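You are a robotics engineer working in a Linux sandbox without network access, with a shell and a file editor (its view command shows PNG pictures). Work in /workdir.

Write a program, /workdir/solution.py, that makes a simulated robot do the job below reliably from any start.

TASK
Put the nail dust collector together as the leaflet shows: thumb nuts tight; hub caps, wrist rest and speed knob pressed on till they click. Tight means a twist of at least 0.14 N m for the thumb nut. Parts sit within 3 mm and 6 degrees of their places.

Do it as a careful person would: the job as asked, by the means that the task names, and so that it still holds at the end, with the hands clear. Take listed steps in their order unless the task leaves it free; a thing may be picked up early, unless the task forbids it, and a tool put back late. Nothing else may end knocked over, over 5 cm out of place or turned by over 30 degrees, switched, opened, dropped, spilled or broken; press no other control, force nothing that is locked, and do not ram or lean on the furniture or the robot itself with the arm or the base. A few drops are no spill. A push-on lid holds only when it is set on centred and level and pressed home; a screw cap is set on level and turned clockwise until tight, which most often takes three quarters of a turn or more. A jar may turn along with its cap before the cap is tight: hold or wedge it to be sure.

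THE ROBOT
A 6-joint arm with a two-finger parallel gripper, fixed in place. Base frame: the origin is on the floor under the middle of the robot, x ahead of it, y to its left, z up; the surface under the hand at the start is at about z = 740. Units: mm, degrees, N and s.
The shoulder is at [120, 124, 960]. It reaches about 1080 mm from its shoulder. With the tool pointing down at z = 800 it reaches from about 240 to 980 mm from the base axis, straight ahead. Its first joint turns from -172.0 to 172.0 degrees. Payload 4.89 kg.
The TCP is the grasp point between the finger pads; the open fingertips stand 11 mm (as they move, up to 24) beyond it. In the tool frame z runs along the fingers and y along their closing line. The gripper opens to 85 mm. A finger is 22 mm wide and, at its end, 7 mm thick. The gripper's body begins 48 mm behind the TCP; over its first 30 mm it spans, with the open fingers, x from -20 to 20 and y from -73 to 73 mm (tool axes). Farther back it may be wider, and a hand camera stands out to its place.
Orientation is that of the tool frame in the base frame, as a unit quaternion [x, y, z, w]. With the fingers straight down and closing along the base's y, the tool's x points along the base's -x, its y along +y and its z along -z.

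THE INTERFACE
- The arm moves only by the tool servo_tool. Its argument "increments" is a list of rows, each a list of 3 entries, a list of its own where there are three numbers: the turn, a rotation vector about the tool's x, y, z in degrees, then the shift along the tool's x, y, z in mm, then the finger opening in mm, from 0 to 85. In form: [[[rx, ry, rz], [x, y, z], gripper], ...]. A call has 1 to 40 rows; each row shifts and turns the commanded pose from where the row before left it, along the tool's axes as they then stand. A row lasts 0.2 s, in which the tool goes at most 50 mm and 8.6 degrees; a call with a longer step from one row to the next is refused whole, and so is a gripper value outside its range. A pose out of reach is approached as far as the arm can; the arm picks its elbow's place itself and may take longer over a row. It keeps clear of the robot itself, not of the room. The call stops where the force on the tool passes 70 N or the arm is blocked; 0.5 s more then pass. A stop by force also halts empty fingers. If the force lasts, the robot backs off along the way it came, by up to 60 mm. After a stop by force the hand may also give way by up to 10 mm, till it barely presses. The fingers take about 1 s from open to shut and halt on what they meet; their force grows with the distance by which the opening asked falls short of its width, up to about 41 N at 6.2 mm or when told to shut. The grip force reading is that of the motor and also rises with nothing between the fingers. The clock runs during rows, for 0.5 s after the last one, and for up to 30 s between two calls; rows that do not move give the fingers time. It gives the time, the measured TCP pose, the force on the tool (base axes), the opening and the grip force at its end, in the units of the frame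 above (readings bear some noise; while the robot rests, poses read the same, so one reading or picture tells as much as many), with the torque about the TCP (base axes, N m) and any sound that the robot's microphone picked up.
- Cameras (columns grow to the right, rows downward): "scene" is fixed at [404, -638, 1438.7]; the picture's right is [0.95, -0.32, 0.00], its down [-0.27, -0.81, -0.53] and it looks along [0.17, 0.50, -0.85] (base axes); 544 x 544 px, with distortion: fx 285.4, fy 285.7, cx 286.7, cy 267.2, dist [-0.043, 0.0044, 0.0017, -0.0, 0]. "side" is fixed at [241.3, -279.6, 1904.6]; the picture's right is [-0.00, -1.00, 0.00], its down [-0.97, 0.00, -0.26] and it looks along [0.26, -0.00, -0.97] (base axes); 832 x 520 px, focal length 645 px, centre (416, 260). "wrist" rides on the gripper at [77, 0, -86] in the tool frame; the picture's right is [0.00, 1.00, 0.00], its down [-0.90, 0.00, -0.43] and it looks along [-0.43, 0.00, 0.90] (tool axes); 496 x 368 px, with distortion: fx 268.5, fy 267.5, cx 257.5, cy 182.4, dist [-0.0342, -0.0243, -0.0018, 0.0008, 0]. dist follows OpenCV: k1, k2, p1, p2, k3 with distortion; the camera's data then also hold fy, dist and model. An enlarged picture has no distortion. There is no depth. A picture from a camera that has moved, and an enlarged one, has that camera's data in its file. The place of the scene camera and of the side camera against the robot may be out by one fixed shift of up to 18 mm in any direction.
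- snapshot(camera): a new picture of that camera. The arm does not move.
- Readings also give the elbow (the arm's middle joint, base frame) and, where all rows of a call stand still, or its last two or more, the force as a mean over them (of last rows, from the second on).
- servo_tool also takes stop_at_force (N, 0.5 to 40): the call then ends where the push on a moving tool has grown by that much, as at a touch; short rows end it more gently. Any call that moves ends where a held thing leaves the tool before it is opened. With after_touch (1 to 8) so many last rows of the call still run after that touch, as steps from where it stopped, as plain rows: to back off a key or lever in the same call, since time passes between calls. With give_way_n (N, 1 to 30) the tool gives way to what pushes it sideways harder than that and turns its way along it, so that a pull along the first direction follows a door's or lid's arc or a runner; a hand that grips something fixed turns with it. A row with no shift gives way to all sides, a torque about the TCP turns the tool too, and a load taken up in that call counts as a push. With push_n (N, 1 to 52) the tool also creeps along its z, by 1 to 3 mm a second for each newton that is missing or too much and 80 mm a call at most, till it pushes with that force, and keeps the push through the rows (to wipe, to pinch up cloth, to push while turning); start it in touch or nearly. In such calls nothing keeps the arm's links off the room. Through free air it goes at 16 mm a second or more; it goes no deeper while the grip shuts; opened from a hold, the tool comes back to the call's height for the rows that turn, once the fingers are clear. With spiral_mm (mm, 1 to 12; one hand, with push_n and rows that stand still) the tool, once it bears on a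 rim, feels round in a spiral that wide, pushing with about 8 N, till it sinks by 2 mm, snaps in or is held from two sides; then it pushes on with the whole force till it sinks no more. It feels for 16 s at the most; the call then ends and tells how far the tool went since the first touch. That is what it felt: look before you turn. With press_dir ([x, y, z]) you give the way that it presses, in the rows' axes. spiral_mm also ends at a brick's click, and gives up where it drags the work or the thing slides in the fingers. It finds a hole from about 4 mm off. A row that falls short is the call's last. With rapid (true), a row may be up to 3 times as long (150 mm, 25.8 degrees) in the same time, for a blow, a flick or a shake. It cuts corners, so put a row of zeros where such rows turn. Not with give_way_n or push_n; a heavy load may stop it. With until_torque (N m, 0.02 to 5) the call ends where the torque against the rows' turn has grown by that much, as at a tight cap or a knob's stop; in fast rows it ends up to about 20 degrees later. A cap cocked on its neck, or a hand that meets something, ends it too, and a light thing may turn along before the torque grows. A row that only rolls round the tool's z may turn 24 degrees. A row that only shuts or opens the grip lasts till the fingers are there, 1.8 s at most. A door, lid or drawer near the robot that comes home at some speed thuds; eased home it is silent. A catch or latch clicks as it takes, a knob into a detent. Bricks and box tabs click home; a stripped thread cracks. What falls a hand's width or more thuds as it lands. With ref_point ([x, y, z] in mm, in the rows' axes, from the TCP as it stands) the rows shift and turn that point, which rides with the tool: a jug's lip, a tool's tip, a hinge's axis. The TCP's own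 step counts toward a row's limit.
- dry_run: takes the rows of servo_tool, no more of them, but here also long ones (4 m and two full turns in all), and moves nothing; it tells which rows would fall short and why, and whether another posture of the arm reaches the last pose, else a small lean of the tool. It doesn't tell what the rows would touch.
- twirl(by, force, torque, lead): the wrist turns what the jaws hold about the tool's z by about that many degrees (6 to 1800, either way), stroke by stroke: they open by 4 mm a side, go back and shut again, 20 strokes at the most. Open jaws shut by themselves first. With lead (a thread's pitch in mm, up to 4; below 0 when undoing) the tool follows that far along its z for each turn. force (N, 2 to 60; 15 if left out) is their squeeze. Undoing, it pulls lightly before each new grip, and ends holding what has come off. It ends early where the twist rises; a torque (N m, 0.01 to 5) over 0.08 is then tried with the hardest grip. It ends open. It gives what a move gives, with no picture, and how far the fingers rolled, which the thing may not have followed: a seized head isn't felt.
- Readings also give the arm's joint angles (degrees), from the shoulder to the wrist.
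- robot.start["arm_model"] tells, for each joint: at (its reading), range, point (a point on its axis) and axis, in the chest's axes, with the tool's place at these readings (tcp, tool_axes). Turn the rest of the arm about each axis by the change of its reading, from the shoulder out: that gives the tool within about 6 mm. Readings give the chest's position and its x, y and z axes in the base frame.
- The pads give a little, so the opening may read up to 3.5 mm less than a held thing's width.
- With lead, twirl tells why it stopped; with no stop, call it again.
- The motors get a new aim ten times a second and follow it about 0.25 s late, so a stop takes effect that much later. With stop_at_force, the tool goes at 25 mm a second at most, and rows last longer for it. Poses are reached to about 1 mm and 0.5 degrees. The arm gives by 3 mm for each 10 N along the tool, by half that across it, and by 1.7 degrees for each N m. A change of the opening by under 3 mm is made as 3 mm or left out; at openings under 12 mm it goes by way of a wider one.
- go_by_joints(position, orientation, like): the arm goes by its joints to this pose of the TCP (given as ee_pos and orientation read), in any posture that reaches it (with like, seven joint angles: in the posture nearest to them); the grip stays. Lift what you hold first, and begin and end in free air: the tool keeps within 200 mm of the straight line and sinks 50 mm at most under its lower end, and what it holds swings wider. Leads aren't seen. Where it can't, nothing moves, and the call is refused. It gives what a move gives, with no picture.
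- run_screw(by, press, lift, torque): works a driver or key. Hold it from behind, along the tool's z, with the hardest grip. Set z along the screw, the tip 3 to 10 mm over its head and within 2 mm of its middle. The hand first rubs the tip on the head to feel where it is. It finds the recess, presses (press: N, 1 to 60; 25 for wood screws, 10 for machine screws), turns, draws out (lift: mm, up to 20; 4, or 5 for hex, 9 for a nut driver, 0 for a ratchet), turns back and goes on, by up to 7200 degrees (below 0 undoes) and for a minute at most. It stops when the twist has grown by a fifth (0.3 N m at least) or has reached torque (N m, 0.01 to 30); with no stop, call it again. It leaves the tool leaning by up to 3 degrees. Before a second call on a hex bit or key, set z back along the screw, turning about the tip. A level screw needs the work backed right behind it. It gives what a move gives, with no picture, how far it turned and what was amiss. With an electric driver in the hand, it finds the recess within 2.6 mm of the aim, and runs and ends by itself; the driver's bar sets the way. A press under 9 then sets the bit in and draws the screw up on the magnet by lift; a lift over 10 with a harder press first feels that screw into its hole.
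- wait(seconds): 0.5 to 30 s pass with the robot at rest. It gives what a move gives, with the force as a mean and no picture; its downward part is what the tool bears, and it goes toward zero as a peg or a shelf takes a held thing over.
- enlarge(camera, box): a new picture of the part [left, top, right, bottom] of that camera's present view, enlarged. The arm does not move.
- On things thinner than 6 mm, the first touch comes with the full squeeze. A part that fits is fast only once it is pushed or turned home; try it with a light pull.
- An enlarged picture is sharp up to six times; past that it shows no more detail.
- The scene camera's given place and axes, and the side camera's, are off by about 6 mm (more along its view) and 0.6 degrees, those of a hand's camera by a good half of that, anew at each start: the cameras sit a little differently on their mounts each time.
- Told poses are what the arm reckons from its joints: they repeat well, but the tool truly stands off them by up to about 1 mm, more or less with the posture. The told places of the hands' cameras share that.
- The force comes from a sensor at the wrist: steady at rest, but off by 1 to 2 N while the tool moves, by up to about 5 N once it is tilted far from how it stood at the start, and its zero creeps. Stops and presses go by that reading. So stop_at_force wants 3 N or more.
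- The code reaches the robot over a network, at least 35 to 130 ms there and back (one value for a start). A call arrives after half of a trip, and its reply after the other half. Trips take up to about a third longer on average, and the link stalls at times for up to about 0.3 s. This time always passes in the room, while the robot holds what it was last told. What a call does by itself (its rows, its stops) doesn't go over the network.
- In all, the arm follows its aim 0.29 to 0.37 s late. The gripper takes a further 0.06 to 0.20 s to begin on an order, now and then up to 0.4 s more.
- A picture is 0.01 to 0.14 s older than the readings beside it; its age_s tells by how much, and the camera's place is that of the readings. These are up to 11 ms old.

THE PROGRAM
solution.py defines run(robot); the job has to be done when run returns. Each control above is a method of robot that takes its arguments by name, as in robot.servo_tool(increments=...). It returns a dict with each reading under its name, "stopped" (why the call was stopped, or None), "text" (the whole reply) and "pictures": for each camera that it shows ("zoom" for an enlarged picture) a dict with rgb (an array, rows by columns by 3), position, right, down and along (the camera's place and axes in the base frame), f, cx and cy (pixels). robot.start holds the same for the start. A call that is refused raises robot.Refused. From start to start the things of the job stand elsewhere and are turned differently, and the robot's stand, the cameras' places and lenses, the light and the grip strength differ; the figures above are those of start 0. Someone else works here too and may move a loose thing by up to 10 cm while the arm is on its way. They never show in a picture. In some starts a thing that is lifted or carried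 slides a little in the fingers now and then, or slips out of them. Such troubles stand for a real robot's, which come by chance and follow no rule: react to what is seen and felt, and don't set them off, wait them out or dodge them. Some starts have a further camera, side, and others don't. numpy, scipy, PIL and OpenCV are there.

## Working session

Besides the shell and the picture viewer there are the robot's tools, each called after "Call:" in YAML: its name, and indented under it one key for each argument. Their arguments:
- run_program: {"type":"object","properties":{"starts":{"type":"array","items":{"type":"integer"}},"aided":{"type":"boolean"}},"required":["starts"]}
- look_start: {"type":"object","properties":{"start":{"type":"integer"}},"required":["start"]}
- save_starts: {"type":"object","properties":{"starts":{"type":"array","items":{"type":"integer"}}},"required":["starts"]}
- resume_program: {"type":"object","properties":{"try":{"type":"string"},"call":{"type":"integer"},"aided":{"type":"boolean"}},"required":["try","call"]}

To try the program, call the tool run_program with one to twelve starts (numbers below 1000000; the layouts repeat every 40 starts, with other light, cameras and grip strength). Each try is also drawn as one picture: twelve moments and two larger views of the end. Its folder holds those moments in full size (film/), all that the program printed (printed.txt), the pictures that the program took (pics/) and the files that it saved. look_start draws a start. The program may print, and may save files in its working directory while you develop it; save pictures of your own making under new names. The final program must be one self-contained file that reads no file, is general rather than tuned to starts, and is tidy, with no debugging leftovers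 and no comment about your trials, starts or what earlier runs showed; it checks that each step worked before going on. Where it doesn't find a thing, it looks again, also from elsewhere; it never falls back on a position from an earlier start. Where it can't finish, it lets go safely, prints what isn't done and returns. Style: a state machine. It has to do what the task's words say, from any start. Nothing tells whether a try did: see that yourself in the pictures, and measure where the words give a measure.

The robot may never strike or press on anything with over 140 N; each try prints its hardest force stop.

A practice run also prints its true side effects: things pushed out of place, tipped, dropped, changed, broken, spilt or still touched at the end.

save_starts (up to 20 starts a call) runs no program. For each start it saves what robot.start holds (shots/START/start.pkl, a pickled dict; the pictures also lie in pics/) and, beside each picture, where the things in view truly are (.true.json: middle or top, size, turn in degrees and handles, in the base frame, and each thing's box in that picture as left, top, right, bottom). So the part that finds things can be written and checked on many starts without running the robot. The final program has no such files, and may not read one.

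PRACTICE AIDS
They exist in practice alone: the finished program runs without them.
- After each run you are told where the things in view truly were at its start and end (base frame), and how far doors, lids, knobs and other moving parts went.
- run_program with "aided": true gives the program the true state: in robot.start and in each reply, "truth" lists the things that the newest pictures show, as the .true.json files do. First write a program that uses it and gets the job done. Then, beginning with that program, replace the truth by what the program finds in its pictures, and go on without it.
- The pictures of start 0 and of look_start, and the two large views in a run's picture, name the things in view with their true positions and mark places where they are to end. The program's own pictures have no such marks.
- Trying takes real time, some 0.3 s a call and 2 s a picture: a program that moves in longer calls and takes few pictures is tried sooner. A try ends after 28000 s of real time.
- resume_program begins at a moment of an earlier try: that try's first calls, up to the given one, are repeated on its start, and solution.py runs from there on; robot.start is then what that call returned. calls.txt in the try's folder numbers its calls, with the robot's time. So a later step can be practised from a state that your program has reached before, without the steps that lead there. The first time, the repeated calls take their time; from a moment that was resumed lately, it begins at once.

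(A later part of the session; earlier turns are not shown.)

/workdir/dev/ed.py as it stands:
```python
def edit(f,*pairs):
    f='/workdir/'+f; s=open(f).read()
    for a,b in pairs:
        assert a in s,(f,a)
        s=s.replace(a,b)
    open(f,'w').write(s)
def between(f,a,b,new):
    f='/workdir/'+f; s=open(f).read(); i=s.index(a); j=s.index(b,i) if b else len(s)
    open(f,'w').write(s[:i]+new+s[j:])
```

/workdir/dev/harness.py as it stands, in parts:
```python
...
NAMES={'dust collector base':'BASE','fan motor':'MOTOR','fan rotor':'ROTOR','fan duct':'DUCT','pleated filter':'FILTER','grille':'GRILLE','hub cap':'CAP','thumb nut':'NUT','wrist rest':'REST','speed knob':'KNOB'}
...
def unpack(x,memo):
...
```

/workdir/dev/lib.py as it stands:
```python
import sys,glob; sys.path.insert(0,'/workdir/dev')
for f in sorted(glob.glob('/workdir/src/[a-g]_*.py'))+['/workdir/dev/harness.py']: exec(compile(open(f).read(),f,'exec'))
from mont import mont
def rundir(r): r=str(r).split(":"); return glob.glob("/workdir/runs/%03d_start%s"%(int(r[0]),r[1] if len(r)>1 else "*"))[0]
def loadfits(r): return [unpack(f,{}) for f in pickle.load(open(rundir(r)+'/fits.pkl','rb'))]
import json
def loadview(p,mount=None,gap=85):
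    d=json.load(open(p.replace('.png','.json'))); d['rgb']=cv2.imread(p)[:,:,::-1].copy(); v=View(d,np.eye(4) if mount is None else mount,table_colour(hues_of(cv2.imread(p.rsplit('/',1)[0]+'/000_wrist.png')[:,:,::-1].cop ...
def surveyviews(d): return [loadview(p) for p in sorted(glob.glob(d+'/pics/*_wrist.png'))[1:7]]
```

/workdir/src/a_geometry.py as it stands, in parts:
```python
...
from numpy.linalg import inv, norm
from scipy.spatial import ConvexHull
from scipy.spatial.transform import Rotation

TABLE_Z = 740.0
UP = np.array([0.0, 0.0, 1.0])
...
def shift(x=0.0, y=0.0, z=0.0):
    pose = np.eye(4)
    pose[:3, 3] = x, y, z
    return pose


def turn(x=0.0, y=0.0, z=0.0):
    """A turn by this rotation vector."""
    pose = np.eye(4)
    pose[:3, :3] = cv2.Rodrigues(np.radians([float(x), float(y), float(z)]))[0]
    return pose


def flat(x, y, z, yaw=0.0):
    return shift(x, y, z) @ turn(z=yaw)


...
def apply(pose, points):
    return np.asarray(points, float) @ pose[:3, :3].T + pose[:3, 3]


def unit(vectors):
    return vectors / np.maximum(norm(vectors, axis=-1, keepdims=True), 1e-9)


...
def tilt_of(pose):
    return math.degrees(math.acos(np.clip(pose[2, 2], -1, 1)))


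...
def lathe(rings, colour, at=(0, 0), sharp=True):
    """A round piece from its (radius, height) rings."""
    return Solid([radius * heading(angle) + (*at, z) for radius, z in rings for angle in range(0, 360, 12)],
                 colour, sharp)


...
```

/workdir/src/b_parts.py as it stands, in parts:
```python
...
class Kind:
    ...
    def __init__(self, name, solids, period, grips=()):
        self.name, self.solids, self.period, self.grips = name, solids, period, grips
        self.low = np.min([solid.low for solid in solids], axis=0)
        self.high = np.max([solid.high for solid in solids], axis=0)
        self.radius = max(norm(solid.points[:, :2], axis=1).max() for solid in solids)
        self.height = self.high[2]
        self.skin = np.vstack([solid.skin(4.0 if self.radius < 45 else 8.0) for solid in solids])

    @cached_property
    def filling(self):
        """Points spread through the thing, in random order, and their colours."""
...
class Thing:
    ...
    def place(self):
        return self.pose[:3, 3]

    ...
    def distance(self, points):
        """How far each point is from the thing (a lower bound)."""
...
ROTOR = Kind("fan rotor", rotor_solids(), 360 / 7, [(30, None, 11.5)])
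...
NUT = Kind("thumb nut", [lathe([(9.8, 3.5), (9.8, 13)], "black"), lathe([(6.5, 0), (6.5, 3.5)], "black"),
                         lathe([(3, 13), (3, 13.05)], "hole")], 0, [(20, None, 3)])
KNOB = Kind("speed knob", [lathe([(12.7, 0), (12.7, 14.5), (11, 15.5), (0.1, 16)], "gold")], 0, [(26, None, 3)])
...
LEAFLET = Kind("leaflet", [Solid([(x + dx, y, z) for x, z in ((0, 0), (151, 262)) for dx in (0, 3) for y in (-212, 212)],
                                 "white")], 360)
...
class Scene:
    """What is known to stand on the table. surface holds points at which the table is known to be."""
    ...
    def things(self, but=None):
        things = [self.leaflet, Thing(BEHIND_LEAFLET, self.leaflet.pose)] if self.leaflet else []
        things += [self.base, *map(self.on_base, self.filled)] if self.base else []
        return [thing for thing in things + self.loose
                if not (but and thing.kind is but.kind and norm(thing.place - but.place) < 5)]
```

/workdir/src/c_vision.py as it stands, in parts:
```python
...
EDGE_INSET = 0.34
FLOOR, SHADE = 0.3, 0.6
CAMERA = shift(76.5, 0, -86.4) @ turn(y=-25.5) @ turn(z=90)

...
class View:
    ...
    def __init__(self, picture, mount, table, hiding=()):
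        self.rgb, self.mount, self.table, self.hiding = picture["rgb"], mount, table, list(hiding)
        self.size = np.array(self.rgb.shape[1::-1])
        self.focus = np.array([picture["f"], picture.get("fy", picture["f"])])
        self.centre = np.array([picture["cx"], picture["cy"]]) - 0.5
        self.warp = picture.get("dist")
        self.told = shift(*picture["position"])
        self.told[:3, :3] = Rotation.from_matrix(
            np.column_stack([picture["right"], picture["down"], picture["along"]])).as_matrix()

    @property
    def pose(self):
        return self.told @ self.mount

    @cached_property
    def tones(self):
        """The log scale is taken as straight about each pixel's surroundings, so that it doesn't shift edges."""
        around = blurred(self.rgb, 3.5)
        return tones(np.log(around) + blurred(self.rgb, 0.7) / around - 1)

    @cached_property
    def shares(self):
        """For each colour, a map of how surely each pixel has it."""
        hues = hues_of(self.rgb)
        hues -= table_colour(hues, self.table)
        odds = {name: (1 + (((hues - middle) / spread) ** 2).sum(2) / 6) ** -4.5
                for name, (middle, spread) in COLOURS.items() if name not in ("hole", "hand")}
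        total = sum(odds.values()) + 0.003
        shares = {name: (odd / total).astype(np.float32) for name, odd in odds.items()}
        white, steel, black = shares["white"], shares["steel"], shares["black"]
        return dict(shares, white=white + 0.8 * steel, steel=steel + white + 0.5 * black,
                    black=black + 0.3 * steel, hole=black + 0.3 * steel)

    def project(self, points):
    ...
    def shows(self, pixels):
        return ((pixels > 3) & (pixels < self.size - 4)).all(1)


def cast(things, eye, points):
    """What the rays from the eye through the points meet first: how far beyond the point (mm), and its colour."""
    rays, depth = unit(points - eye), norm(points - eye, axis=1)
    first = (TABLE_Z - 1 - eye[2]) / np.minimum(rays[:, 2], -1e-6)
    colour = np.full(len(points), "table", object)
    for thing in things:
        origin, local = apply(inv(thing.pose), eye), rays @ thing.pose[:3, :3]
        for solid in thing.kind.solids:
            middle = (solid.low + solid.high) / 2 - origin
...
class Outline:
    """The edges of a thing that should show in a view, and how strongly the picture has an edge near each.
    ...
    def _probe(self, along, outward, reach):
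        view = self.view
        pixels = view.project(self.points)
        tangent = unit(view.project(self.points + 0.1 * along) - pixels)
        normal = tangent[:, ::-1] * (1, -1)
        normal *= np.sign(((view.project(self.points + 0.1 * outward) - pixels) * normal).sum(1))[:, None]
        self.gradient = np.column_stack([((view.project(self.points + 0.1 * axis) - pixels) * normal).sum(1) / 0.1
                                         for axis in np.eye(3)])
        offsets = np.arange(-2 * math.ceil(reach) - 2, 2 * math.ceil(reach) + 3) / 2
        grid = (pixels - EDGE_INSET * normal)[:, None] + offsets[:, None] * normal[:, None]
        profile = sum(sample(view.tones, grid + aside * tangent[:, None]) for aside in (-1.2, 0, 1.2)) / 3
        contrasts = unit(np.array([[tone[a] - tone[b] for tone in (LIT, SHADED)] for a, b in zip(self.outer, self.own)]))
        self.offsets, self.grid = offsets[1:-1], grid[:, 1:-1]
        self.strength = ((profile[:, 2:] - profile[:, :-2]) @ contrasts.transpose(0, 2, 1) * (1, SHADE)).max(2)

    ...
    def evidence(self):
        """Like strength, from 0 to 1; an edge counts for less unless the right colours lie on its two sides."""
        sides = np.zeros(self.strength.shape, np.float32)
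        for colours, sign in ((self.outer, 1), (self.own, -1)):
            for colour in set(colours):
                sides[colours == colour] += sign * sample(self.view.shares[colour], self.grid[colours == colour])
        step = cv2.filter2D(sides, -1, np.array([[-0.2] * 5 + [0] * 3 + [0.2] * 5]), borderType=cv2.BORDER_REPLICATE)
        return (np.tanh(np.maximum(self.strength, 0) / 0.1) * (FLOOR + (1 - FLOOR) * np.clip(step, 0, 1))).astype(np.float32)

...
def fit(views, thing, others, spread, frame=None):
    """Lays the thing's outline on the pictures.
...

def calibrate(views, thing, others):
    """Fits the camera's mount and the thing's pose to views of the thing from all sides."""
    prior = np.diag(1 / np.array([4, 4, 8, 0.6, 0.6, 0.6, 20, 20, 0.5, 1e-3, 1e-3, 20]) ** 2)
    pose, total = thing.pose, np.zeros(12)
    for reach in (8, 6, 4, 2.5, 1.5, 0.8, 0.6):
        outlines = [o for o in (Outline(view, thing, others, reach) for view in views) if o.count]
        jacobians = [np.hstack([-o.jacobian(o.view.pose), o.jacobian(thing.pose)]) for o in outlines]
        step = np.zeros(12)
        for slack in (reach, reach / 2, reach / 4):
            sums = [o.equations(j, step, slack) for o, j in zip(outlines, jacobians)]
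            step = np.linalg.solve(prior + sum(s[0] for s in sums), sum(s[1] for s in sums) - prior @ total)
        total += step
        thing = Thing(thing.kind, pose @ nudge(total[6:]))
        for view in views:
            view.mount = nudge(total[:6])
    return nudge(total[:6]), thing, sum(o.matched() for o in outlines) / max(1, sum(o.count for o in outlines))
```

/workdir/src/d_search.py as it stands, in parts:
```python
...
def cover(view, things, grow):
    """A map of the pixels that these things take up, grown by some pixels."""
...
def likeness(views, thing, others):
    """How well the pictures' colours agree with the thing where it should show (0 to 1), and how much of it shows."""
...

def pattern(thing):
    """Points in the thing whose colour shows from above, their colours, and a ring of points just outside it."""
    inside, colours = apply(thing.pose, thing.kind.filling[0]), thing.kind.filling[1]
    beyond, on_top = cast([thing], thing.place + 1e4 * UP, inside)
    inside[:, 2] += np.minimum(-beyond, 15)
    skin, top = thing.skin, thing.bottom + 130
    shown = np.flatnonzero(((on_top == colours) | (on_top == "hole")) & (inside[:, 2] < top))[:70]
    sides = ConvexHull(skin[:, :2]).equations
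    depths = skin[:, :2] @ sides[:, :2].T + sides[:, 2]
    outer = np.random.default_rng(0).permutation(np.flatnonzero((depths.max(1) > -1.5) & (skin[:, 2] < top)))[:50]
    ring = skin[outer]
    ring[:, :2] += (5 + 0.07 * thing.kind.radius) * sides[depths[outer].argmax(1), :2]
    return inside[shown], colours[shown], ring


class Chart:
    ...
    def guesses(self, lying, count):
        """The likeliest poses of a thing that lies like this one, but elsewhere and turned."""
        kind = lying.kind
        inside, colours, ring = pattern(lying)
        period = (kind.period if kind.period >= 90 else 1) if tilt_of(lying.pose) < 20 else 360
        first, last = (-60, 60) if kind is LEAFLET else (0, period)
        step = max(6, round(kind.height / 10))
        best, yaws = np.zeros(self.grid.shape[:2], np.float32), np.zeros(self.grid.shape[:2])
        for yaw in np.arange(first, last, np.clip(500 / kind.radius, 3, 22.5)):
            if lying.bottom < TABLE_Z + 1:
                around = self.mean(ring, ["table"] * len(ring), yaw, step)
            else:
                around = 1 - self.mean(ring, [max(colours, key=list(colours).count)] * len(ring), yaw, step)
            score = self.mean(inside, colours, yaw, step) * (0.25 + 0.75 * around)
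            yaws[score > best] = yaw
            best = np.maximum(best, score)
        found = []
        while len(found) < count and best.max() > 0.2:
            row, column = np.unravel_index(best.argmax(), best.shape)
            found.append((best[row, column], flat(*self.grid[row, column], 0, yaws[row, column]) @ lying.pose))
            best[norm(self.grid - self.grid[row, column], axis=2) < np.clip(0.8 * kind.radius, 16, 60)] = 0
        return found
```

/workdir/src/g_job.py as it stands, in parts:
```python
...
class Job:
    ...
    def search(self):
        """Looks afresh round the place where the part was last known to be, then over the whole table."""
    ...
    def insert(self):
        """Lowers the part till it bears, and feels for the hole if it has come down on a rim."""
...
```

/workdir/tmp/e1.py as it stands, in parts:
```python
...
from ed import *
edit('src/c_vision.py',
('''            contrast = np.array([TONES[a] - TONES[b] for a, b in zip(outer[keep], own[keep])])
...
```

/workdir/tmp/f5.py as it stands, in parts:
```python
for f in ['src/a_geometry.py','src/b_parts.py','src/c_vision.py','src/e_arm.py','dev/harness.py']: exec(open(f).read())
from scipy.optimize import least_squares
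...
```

```bash
cd /workdir; python - <<'E'
import sys; sys.path.insert(0,'/workdir/dev')
from ed import *
edit('src/c_vision.py',("FLOOR, SHADE = 0.3, 0.6\n",""),("(1, SHADE)","(1, 0.6)"),("(FLOOR + (1 - FLOOR) * np.clip(step, 0, 1))","(0.15 + 0.85 * np.clip(step, 0, 1))"),
("""        return ((pixels > 3) & (pixels < self.size - 4)).all(1)
""","""        return ((pixels > 3) & (pixels < self.size - 4)).all(1)

    def render(self, things):
        \"\"\"Maps at half the picture's size: how far off the nearest thing is, and its colour.\"\"\"
        pixels = np.stack(np.meshgrid(*(np.arange(0.5, size, 2) for size in self.size)), axis=-1)
        ideal = cv2.undistortPoints((pixels.reshape(-1, 2) - self.centre) / self.focus, np.eye(3),
                                    np.array(self.warp or [0.0] * 5))[:, 0]
        rays = unit(np.column_stack([ideal, np.ones(len(ideal))]))
        return [values.reshape(pixels.shape[:2])
                for values in cast([*self.hiding, *things], self.pose[:3, 3], apply(self.pose, rays))]
"""))
edit('src/a_geometry.py',("from scipy.spatial import ConvexHull\n","from scipy import ndimage\nfrom scipy.spatial import ConvexHull\n"))
edit('src/b_parts.py',("""    @property
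    def skin(self):
        return apply(self.pose, self.kind.skin)
""","""    @property
    def middle(self):
        return apply(self.pose, UP * self.kind.height / 2)

    @property
    def is_upright(self):
        return tilt_of(self.pose) < 4

    @property
    def is_on_table(self):
        return self.is_upright and self.place[2] < TABLE_Z + 2

    @property
    def skin(self):
        return apply(self.pose, self.kind.skin)
"""))
open('/workdir/src/d_search.py','a').write('''

class Block:
    """The colours of a kind of thing in a block of space, as far as the known things don't account for them."""

    ALIKE = {"white": ("white", "steel"), "steel": ("white", "steel", "black"), "black": ("black", "hole", "steel")}

    def __init__(self, views, known, kind, low, high, cell):
        self.kind, self.low, self.cell = kind, np.asarray(low, float), cell
        self.grid = np.stack(np.meshgrid(*(np.arange(a, b, cell) for a, b in zip(low, high)), indexing="ij"), axis=-1)
        cells, self.colours = self.grid.reshape(-1, 3), sorted(set(kind.filling[1]))
        shares, weights = np.full((2, len(self.colours), len(cells)), [[[0.1]], [[0.5]]], np.float32)
        for view in views:
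            depth, behind = view.render(known)
            masked = cover(view, [*view.hiding, *(thing for thing in known if thing.kind is LEAFLET)], 3)[::2, ::2]
            pixels = view.project(cells)
            seen = np.flatnonzero(view.shows(pixels))
            x, y = pixels[seen].round().astype(int).T
            free = (norm(cells[seen] - view.pose[:3, 3], axis=1) < depth[y // 2, x // 2] + cell) & ~masked[y // 2, x // 2].astype(bool)
            for share, weight, colour in zip(shares, weights, self.colours):
                alike = ndimage.binary_dilation(np.isin(behind, self.ALIKE.get(colour, colour)))
                telling = free & ~alike[y // 2, x // 2]
                share[seen] += telling * view.shares[colour][y, x]
                weight[seen] += telling
        self.shares = (shares / weights).reshape(-1, *self.grid.shape[:3])

    def rule_out(self, place):
        self.shares[:, norm(self.grid - place, axis=3) < 0.6 * self.kind.radius + 12] = 0

    def mean(self, points, colours, turns, places):
        """For each turn and place: the mean share of the points' colours, with the points turned and set there."""
        cells = ((points @ turns.transpose(0, 2, 1) + places[:, None] - self.low) / self.cell).round().astype(int)
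        within = np.clip(cells, 0, np.array(self.grid.shape[:3]) - 1)
        shares = self.shares[([self.colours.index(colour) for colour in colours], *within.transpose(2, 0, 1))]
        return (shares * (cells == within).all(2)).mean(1)

    def guess(self, tilt):
        """The likeliest pose in which the thing is tipped by about this angle, and its score; by random search."""
        kind, random = self.kind, np.random.default_rng(0)
        lying = turn(x=tilt) @ shift(z=-kind.height / 2)
        lifted = shift(z=TABLE_Z + 100)
        inside, colours, ring = pattern(Thing(kind, lifted @ lying))
        main = max(colours, key=list(colours).count)
        mass = ndimage.uniform_filter(self.shares[self.colours.index(main)], round(0.7 * kind.radius / self.cell)).ravel()
        odds = np.maximum(mass.astype(float) - 0.3 * mass.max(), 1e-9) ** 2
        steps = np.column_stack([self.grid.reshape(-1, 3)[random.choice(len(mass), 6000, p=odds / odds.sum())],
                                 random.normal(0, 12, (6000, 2)), random.uniform(-180, 180, 6000)])
        for share in (1, 0.7, 0.5, 0.35, 0.25, 0.15, 0.1, 0):
            turns = (Rotation.from_rotvec(steps[:, 3:] * (0, 0, 1), degrees=True)
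                     * Rotation.from_rotvec(steps[:, 3:] * (1, 1, 0), degrees=True)).as_matrix()
            score = (self.mean(inside - lifted[:3, 3], colours, turns, steps[:, :3])
                     * (1 - 0.75 * self.mean(ring - lifted[:3, 3], [main] * len(ring), turns, steps[:, :3]))
                     * (1 - 0.1 * (norm(steps[:, 3:5], axis=1) / 45) ** 2))
            best = np.argsort(-score)[:50]
            pose = shift(*steps[best[0], :3])
            pose[:3, :3] = turns[best[0]]
            noise = random.normal(0, share, (2000, 6)) * np.repeat([0.12 * kind.radius + self.cell, 10], 3)
            steps = np.repeat(steps[best], 40, axis=0) + noise * (np.arange(2000) % 40 > 0)[:, None]
        return score.max(), Thing(kind, pose @ lying)


def settle(views, kind, middle, known):
    """Fits a thing that may lie in any way about this place. Returns how well it fits (0 to 1), and the thing."""
    half = norm(kind.high - kind.low) / 2 + 10
    block = Block(views, known, kind, np.maximum(middle - half, (-1e4, -1e4, TABLE_Z)), middle + half, half / 30)
    found = []
    for tilt, yaw in ((0, 0), (180, 0), (90, 0), (90, 180)):
        thing = block.guess(tilt)[1]
        thing.pose = flat(*thing.middle, yaw) @ shift(*-thing.middle) @ thing.pose
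        for play, swing in ((2 + half / 20, 15), (1.5, 5)):
            spread = (play, play, play, swing, swing, 26 if kind is ROTOR else min(swing, kind.period))
            thing, quality = fit(views, thing, known, spread, thing.pose @ shift(z=kind.height / 2))
        support = min(thing.bottom - TABLE_Z, *(other.distance(thing.skin).min() for other in known))
        found.append((quality * likeness(views, thing, known)[0] ** 0.5 / (1 + (support / 8) ** 2), thing))
        DEBUG.append((tilt, yaw, quality, support, found[-1]))
    return max(found, key=lambda pair: pair[0])


DEBUG = []
''')
E
cat > tmp/t_drop.py <<'E'
exec(open('/workdir/dev/lib.py').read())
import multiprocessing
def work(f):
    d=unpack(pickle.load(open(f,'rb')),{}); t=d['truth']; k=d['kind']; sc=Scene(); vars(sc).update(d['scene']); known=sc.things()
    if not d['zoom']: return ''
    known+=[Thing(globals()[NAMES[o['name']]],shift(*o['centre'])@turn(x=o['tilt'] if o['tilt']>150 else 0)@shift(z=-o['size'][2]/2)) for o in d['others']]
    t0=time.time(); p=d['place']; b=Block(d['views'],known,k,(p[0]-260,p[1]-260,TABLE_Z),(p[0]+260,p[1]+260,TABLE_Z+170),np.clip(k.radius/20+3.5,4,7)); out=f[-12:-4]+' '+k.name.split()[-1]+' t%d'%t['tilt']
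    for n in range(3):
        s,g=max((b.guess(tilt) for tilt in (0,90,180)),key=lambda p:p[0]); out+=' [%.2f e%.0f]'%(s,norm(g.middle-t['centre'])); b.rule_out(g.middle)
    t1=time.time(); DEBUG.clear()
    m,th=settle(d['zoom'],k,np.array(t['centre'])+(2,-2,2),known)
    out+=' %.0fs | m%.2f tilt %.0f err %s | '%(t1-t0,m,tilt_of(th.pose),(th.middle-t['centre']).round(1))+' '.join('%.2f(q%.2f s%.1f t%.0f)'%(x[4][0],x[2],x[3],tilt_of(x[4][1].pose)) for x in DEBUG)+' %.0fs'%(time.time()-t1)
    return out
for o in multiprocessing.Pool(2).imap(work,sorted(f for a in sys.argv[1:] for f in glob.glob('/workdir/runs/%s/drop*.pkl'%a))): print(o,flush=True)
E
OMP_NUM_THREADS=1 python tmp/t_drop.py '018_*'
```

```text
multiprocessing.pool.RemoteTraceback: 
"""
Traceback (most recent call last):
  File "/workdir/tmp/t_drop.py", line 7, in work
    t0=time.time(); p=d['place']; b=Block(d['views'],known,k,(p[0]-260,p[1]-260,TABLE_Z),(p[0]+260,p[1]+260,TABLE_Z+170),np.clip(k.radius/20+3.5,4,7)); out=f[-12:-4]+' '+k.name.split()[-1]+' t%d'%t['tilt']
                                    ~~~~~^^^^^^^^^^^^^^^^^^^^^^^^^^^^^^^^^^^^^^^^^^^^^^^^^^^^^^^^^^^^^^^^^^^^^^^^^^^^^^^^^^^^^^^^^^^^^^^^^^^^^^^^^^^^^
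  File "/workdir/src/d_search.py", line 116, in __init__
    depth, behind = view.render(known)
                    ~~~~~~~~~~~^^^^^^^
  File "/workdir/src/c_vision.py", line 111, in render
    np.array(self.warp or [0.0] * 5))[:, 0]
             ^^^^^^^^^^^^^^^^^^^^^^
ValueError: The truth value of an array with more than one element is ambiguous. Use a.any() or a.all()
"""

The above exception was the direct cause of the following exception:

Traceback (most recent call last):
  File "/workdir/tmp/t_drop.py", line 14, in <module>
    for o in multiprocessing.Pool(2).imap(work,sorted(f for a in sys.argv[1:] for f in glob.glob('/workdir/runs/%s/drop*.pkl'%a))): print(o,flush=True)
             ~~~~~~~~~~~~~~~~~~~~~~~~~~~~^^^^^^^^^^^^^^^^^^^^^^^^^^^^^^^^^^^^^^^^^^^^^^^^^^^^^^^^^^^^^^^^^^^^^^^^^^^^^^^^^^^^^^^^^
ValueError: The truth value of an array with more than one element is ambiguous. Use a.any() or a.all()
```

```bash
cd /workdir; python - <<'E'
import sys; sys.path.insert(0,'/workdir/dev')
from ed import *
edit('src/c_vision.py',("""        ideal = cv2.undistortPoints((pixels.reshape(-1, 2) - self.centre) / self.focus, np.eye(3),
                                    np.array(self.warp or [0.0] * 5))[:, 0]
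""","""        ideal = cv2.undistortPoints((pixels.reshape(-1, 2) - self.centre) / self.focus, np.eye(3), self.warp)[:, 0]
"""),
("""        self.warp = picture.get("dist")
""","""        self.warp = np.array(picture["dist"], float) if "dist" in picture else None
"""))
E
OMP_NUM_THREADS=1 python tmp/t_drop.py '018_*'
```

```text
51/drop1 nut t90 [0.71 e151] [0.71 e136] [0.71 e5] 3s | m0.76 tilt 90 err [-0.3 -1.2  0.9] | 0.26(q0.30 s-0.2 t23) 0.28(q0.36 s2.3 t165) 0.33(q0.39 s-1.4 t89) 0.76(q0.86 s0.7 t90) 3s
51/drop2 nut t0 [0.75 e3] [0.58 e244] [0.61 e230] 3s | m0.69 tilt 178 err [ 0.3 -1.9  4.2] | 0.67(q0.84 s-1.7 t0) 0.69(q0.82 s-0.6 t178) 0.27(q0.33 s-1.4 t100) 0.36(q0.44 s-1.6 t121) 3s
51/drop3 nut t0 [0.70 e5] [0.60 e156] [0.60 e142] 3s | m0.50 tilt 2 err [-0.5 -1.3  0.8] | 0.50(q0.76 s-0.3 t2) 0.45(q0.79 s3.1 t179) 0.20(q0.32 s-1.4 t60) 0.24(q0.38 s-1.4 t64) 3s
51/drop4 nut t180 [0.87 e10] [0.73 e4] [0.59 e262] 3s | m0.76 tilt 178 err [-0.5 -1.4  1.5] | 0.29(q0.44 s-5.1 t10) 0.76(q0.83 s0.8 t178) 0.23(q0.42 s-6.7 t77) 0.16(q0.38 s-8.6 t110) 3s
51/drop5 cap t0 [0.79 e2] [0.55 e10] [0.34 e22] 3s | m0.81 tilt 1 err [ 0.  -1.9  1.7] | 0.81(q0.82 s0.7 t1) 0.79(q0.82 s-1.4 t180) 0.39(q0.40 s-1.1 t110) 0.38(q0.40 s-1.5 t72) 3s
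51/drop6 cap t0 [0.78 e3] [0.62 e10] [0.46 e29] 3s | m0.77 tilt 4 err [-0.1 -1.4  1.6] | 0.77(q0.78 s0.1 t4) 0.72(q0.76 s-1.5 t176) 0.44(q0.45 s-1.2 t70) 0.37(q0.39 s-1.3 t71) 4s
55/drop1 nut t0 [0.82 e11] [0.77 e4] [0.68 e225] 3s | m0.24 tilt 176 err [ 2.5  2.  -3. ] | 0.07(q0.26 s-12.8 t2) 0.24(q0.33 s-4.2 t176) 0.07(q0.18 s-8.9 t83) 0.09(q0.26 s-10.2 t115) 3s
55/drop2 nut t180 [0.85 e10] [0.74 e9] [0.61 e210] 3s | m0.20 tilt 175 err [ 0.9 -1.2 -3.9] | 0.11(q0.28 s-9.9 t8) 0.20(q0.30 s-5.2 t175) 0.16(q0.39 s-8.8 t97) 0.10(q0.28 s-10.0 t112) 2s
55/drop3 nut t90 [0.81 e15] [0.65 e5] [0.56 e20] 3s | m0.13 tilt 179 err [  0.2   0.2 -11.1] | 0.09(q0.20 s-6.4 t11) 0.13(q0.33 s-7.8 t179) 0.05(q0.28 s-14.0 t83) 0.06(q0.24 s-11.0 t96) 3s
56/drop1 nut t0 [0.80 e6] [0.68 e7] [0.64 e343] 3s | m0.13 tilt 95 err [ 0.4  2.9 -3.5] | 0.11(q0.26 s-8.9 t1) 0.10(q0.29 s-10.1 t172) 0.08(q0.27 s-12.1 t115) 0.13(q0.27 s-7.7 t95) 3s
56/drop2 nut t90 [0.75 e9] [0.51 e103] [0.53 e89] 3s | m0.64 tilt 90 err [ 0.1 -0.1 -0.6] | 0.32(q0.37 s-0.3 t12) 0.38(q0.46 s1.9 t164) 0.64(q0.72 s-0.1 t90) 0.40(q0.45 s-0.2 t90) 3s
56/drop3 nut t0 [0.86 e11] [0.80 e4] [0.58 e224] 3s | m0.50 tilt 2 err [-0.  -0.2 -1.6] | 0.50(q0.59 s-2.4 t2) 0.31(q0.36 s-2.4 t173) 0.15(q0.27 s-6.4 t88) 0.14(q0.30 s-7.7 t118) 2s
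56/drop4 nut t0 [0.76 e2] [0.63 e129] [0.65 e119] 3s | m0.63 tilt 2 err [ 0.  -0.4  0.3] | 0.63(q0.74 s-0.2 t2) 0.58(q0.70 s0.9 t178) 0.26(q0.33 s-1.5 t85) 0.25(q0.32 s-1.5 t81) 3s
56/drop5 cap t0 [0.74 e14] [0.80 e2] [0.46 e11] 3s | m0.79 tilt 1 err [-0.5 -0.5  0.5] | 0.79(q0.80 s0.2 t1) 0.76(q0.80 s-1.4 t179) 0.45(q0.48 s-1.5 t67) 0.48(q0.50 s-1.5 t65) 3s
56/drop6 cap t0 [0.78 e4] [0.61 e9] [0.54 e100] 3s | m0.84 tilt 1 err [-0.4  0.2  0.7] | 0.84(q0.85 s0.3 t1) 0.82(q0.86 s-1.5 t179) 0.43(q0.45 s-1.5 t94) 0.45(q0.47 s-1.5 t80) 3s
57/drop1 nut t0 [0.87 e10] [0.76 e4] [0.70 e83] 3s | m0.78 tilt 2 err [0.9 0.5 0.1] | 0.78(q0.82 s-0.6 t2) 0.70(q0.81 s2.6 t178) 0.25(q0.35 s-4.6 t83) 0.13(q0.29 s-8.3 t101) 3s

57/drop3 nut t0 [0.68 e188] [0.68 e7] [0.66 e141] 3s | m0.80 tilt 1 err [ 1.3 -0.1  0. ] | 0.80(q0.85 s-0.6 t1) 0.72(q0.85 s2.9 t179) 0.39(q0.43 s-2.0 t76) 0.49(q0.55 s-1.9 t121) 3s
57/drop4 nut t0 [0.82 e4] [0.57 e143] [0.55 e301] 3s | m0.68 tilt 1 err [1.4 0.6 0.4] | 0.68(q0.79 s-0.3 t1) 0.65(q0.79 s1.4 t179) 0.28(q0.34 s-1.2 t92) 0.39(q0.48 s-1.2 t117) 3s
57/drop5 cap t0 [0.80 e2] [0.53 e11] [0.39 e22] 3s | m0.83 tilt 1 err [0.7 0.4 1.1] | 0.83(q0.84 s0.4 t1) 0.80(q0.84 s-1.4 t179) 0.37(q0.39 s-1.3 t68) 0.34(q0.35 s-0.8 t105) 3s
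57/drop6 cap t0 [0.87 e3] [0.60 e10] [0.37 e22] 3s | m0.86 tilt 2 err [0.6 0.3 1.1] | 0.86(q0.88 s0.4 t2) 0.84(q0.89 s-1.6 t178) 0.36(q0.40 s-2.5 t114) 0.28(q0.36 s-3.9 t101) 3s
58/drop1 nut t0 [0.74 e6] [0.68 e143] [0.64 e132] 3s | m0.78 tilt 2 err [-1.6 -0.1  0.1] | 0.78(q0.89 s-0.2 t2) 0.67(q0.89 s3.1 t178) 0.32(q0.37 s-1.3 t59) 0.30(q0.35 s-1.4 t74) 3s
58/drop2 nut t180 [0.89 e11] [0.75 e5] [0.58 e281] 3s | m0.84 tilt 178 err [-0.6 -0.5  0.6] | 0.60(q0.76 s-3.6 t1) 0.84(q0.89 s-0.2 t178) 0.16(q0.40 s-9.5 t106) 0.09(q0.26 s-9.9 t94) 2s
58/drop3 nut t0 [0.84 e10] [0.76 e17] [0.79 e4] 3s | m0.81 tilt 0 err [-1.5 -0.7 -0.1] | 0.81(q0.86 s-0.6 t0) 0.65(q0.73 s1.8 t174) 0.15(q0.33 s-8.5 t101) 0.15(q0.29 s-7.1 t73) 2s
58/drop4 nut t0 [0.77 e4] [0.67 e215] [0.64 e172] 3s | m0.72 tilt 2 err [-1.3 -0.1 -0. ] | 0.72(q0.81 s-0.3 t2) 0.63(q0.76 s2.1 t177) 0.28(q0.32 s-1.4 t90) 0.30(q0.35 s-1.5 t67) 3s
58/drop5 cap t0 [0.86 e5] [0.62 e10] [0.54 e70] 3s | m0.97 tilt 1 err [-1.2 -1.  -0.3] | 0.97(q0.99 s0.6 t1) 0.96(q0.99 s-1.1 t179) 0.44(q0.50 s-2.7 t63) 0.36(q0.39 s-1.8 t68) 4s
58/drop6 cap t0 [0.80 e1] [0.54 e11] [0.46 e26] 3s | m0.87 tilt 1 err [-0.5 -0.1  0.7] | 0.87(q0.88 s0.5 t1) 0.85(q0.88 s-1.4 t179) 0.44(q0.47 s-1.4 t65) 0.39(q0.41 s-1.4 t88) 3s
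```

```bash
cd /workdir; python - <<'E'
import sys; sys.path.insert(0,'/workdir/dev')
from ed import *
edit('src/b_parts.py',("""                         lathe([(3, 13), (3, 13.05)], "hole")], 0, [(20, None, 3)])""",
"""                         lathe([(3, 13), (3, 13.05)], "hole"), lathe([(3, -0.05), (3, 0)], "hole")], 0, [(20, None, 3)])"""),
("""        self.skin = np.vstack([solid.skin(4.0 if self.radius < 45 else 8.0) for solid in solids])
""","""        self.skin = np.vstack([solid.skin(4.0 if self.radius < 45 else 8.0) for solid in solids])
        self.corners = self.skin[ConvexHull(self.skin).vertices]
"""))
edit('src/d_search.py',
('''def pattern(thing):
    """Points in the thing whose colour shows from above, their colours, and a ring of points just outside it."""''',
'''def pattern(thing, rise):
    """Points in the thing whose colour shows from above, their colours, and a ring of points just outside it.

    The points are raised toward its surface by this much at most.
    """'''),
("np.minimum(-beyond, 15)","np.minimum(-beyond, rise)"),("pattern(lying)","pattern(lying, 15)"),
("pattern(Thing(kind, lifted @ lying))","pattern(Thing(kind, lifted @ lying), 0)"),
("""            score = (self.mean(inside""","""            steps[:, 2] = np.maximum(steps[:, 2], TABLE_Z - (turns[:, 2] @ apply(lying, kind.corners).T).min(1))
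            score = (self.mean(inside"""),
("""        found.append((quality * likeness(views, thing, known)[0] ** 0.5 / (1 + (support / 8) ** 2), thing))
        DEBUG.append((tilt, yaw, quality, support, found[-1]))
    return max(found, key=lambda pair: pair[0])
""","""        weight = likeness(views, thing, known)[0] ** 0.5 / (1 + (support / 6) ** 2)
        found.append((weight * (quality - 0.25) * shown(views, thing, known), weight * quality, thing))
        DEBUG.append((tilt, yaw, quality, support, found[-1]))
    return max(found, key=lambda entry: entry[0])[1:]
"""))
edit('src/c_vision.py',('''def calibrate(views''','''def shown(views, thing, others):
    """How many points of the thing's outline the views should show."""
    return sum(Outline(view, thing, others, 0).count for view in views)


def calibrate(views'''))
s=open('/workdir/tmp/t_drop.py').read().replace("'%.2f(q%.2f s%.1f t%.0f)'%(x[4][0],x[2],x[3],tilt_of(x[4][1].pose))","'%.0f(q%.2f s%.1f)'%(x[4][0],x[2],x[3])"); open('/workdir/tmp/t_drop.py','w').write(s)
E
OMP_NUM_THREADS=1 python tmp/t_drop.py '018_*' | grep nut
```

```text
51/drop1 nut t90 [0.70 e0] [0.56 e166] [0.55 e145] 4s | m0.73 tilt 90 err [-0.3 -1.2  0.9] | 47(q0.38 s1.1) 32(q0.35 s3.0) 53(q0.40 s-0.3) 208(q0.84 s0.7) 4s
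51/drop2 nut t0 [0.75 e3] [0.56 e238] [0.54 e222] 5s | m0.62 tilt 1 err [ 0.3 -2.   0.7] | 235(q0.83 s-2.2) 200(q0.70 s-1.2) 58(q0.40 s-1.8) 42(q0.36 s-1.5) 5s
51/drop3 nut t0 [0.68 e1] [0.51 e124] [0.51 e149] 3s | m0.49 tilt 2 err [-0.5 -1.3  0.8] | 178(q0.75 s-0.3) 119(q0.65 s2.9) 19(q0.31 s-0.4) 19(q0.31 s-1.4) 4s
51/drop4 nut t180 [0.84 e2] [0.59 e262] [0.59 e253] 4s | m0.73 tilt 179 err [-0.5 -1.4  1.3] | 201(q0.74 s-2.8) 271(q0.81 s0.7) 41(q0.38 s-3.4) 45(q0.42 s-4.8) 4s
55/drop1 nut t0 [0.77 e2] [0.61 e167] [0.59 e126] 3s | m0.74 tilt 3 err [-0.6 -0.6  0.8] | 236(q0.80 s-0.0) 152(q0.71 s3.3) 46(q0.37 s-0.3) 32(q0.33 s-1.3) 3s
55/drop2 nut t180 [0.80 e3] [0.53 e178] [0.54 e163] 3s | m0.82 tilt 178 err [-0.4 -0.5  1.2] | 224(q0.79 s-3.1) 330(q0.86 s0.4) 48(q0.38 s-2.9) 83(q0.52 s-5.0) 3s
55/drop3 nut t90 [0.69 e3] [0.54 e34] [0.53 e109] 4s | m0.65 tilt 91 err [-0.2  0.1  0.6] | 43(q0.36 s0.4) 23(q0.35 s5.0) 75(q0.46 s0.1) 220(q0.86 s0.8) 3s
56/drop1 nut t0 [0.77 e1] [0.57 e345] [0.55 e322] 3s | m0.71 tilt 3 err [-0.4  0.   0.3] | 262(q0.78 s-0.5) 179(q0.66 s2.5) 50(q0.36 s-1.2) 39(q0.34 s-1.3) 4s
56/drop2 nut t90 [0.75 e1] [0.49 e76] [0.47 e94] 3s | m0.33 tilt 162 err [-0.9 -1.   0.7] | 36(q0.34 s-1.1) 59(q0.41 s1.8) 59(q0.41 s-0.3) 50(q0.38 s-0.4) 3s
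56/drop3 nut t0 [0.83 e2] [0.55 e222] [0.48 e244] 3s | m0.77 tilt 1 err [ 0.4 -0.1  0.2] | 305(q0.83 s-0.4) 202(q0.73 s3.0) 60(q0.38 s-1.9) 32(q0.33 s-2.7) 3s
56/drop4 nut t0 [0.76 e2] [0.62 e105] [0.62 e100] 3s | m0.62 tilt 2 err [-0.  -0.4  0.3] | 219(q0.73 s-0.1) 145(q0.56 s1.0) 39(q0.35 s-1.4) 42(q0.36 s-1.4) 4s
57/drop1 nut t0 [0.67 e5] [0.55 e29] [0.55 e130] 5s | m0.77 tilt 2 err [0.9 0.5 0.1] | 246(q0.81 s-0.6) 166(q0.69 s2.6) 42(q0.35 s-0.9) 45(q0.38 s-2.6) 5s
57/drop3 nut t0 [0.64 e4] [0.58 e248] [0.58 e235] 5s | m0.80 tilt 1 err [ 1.3 -0.1  0. ] | 160(q0.86 s-0.6) 106(q0.72 s2.6) 42(q0.43 s-1.8) 50(q0.45 s-1.5) 5s
57/drop4 nut t0 [0.81 e2] [0.55 e277] [0.55 e290] 5s | m0.68 tilt 1 err [1.4 0.6 0.4] | 214(q0.79 s-0.3) 155(q0.66 s1.5) 13(q0.29 s-1.1) 67(q0.44 s-1.4) 5s
58/drop1 nut t0 [0.73 e1] [0.53 e152] [0.52 e135] 5s | m0.79 tilt 2 err [-1.6 -0.1  0.1] | 311(q0.90 s-0.2) 181(q0.73 s3.4) 54(q0.38 s-1.5) 103(q0.49 s-1.4) 5s
58/drop2 nut t180 [0.85 e2] [0.58 e280] [0.56 e281] 4s | m0.82 tilt 179 err [-0.6 -0.5  0.4] | 204(q0.80 s-3.7) 321(q0.87 s-0.2) 31(q0.36 s-4.4) 33(q0.36 s-4.3) 4s
58/drop3 nut t0 [0.58 e8] [0.67 e21] [0.59 e30] 4s | m0.78 tilt 2 err [-1.4 -0.8 -0.1] | 193(q0.85 s-0.8) 134(q0.72 s2.4) 40(q0.40 s-2.8) 37(q0.37 s-1.5) 3s
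58/drop4 nut t0 [0.76 e3] [0.58 e113] [0.59 e130] 3s | m0.71 tilt 2 err [-1.3 -0.1 -0. ] | 223(q0.81 s-0.3) 149(q0.66 s2.1) 4(q0.26 s-1.4) 36(q0.36 s-1.5) 4s
```

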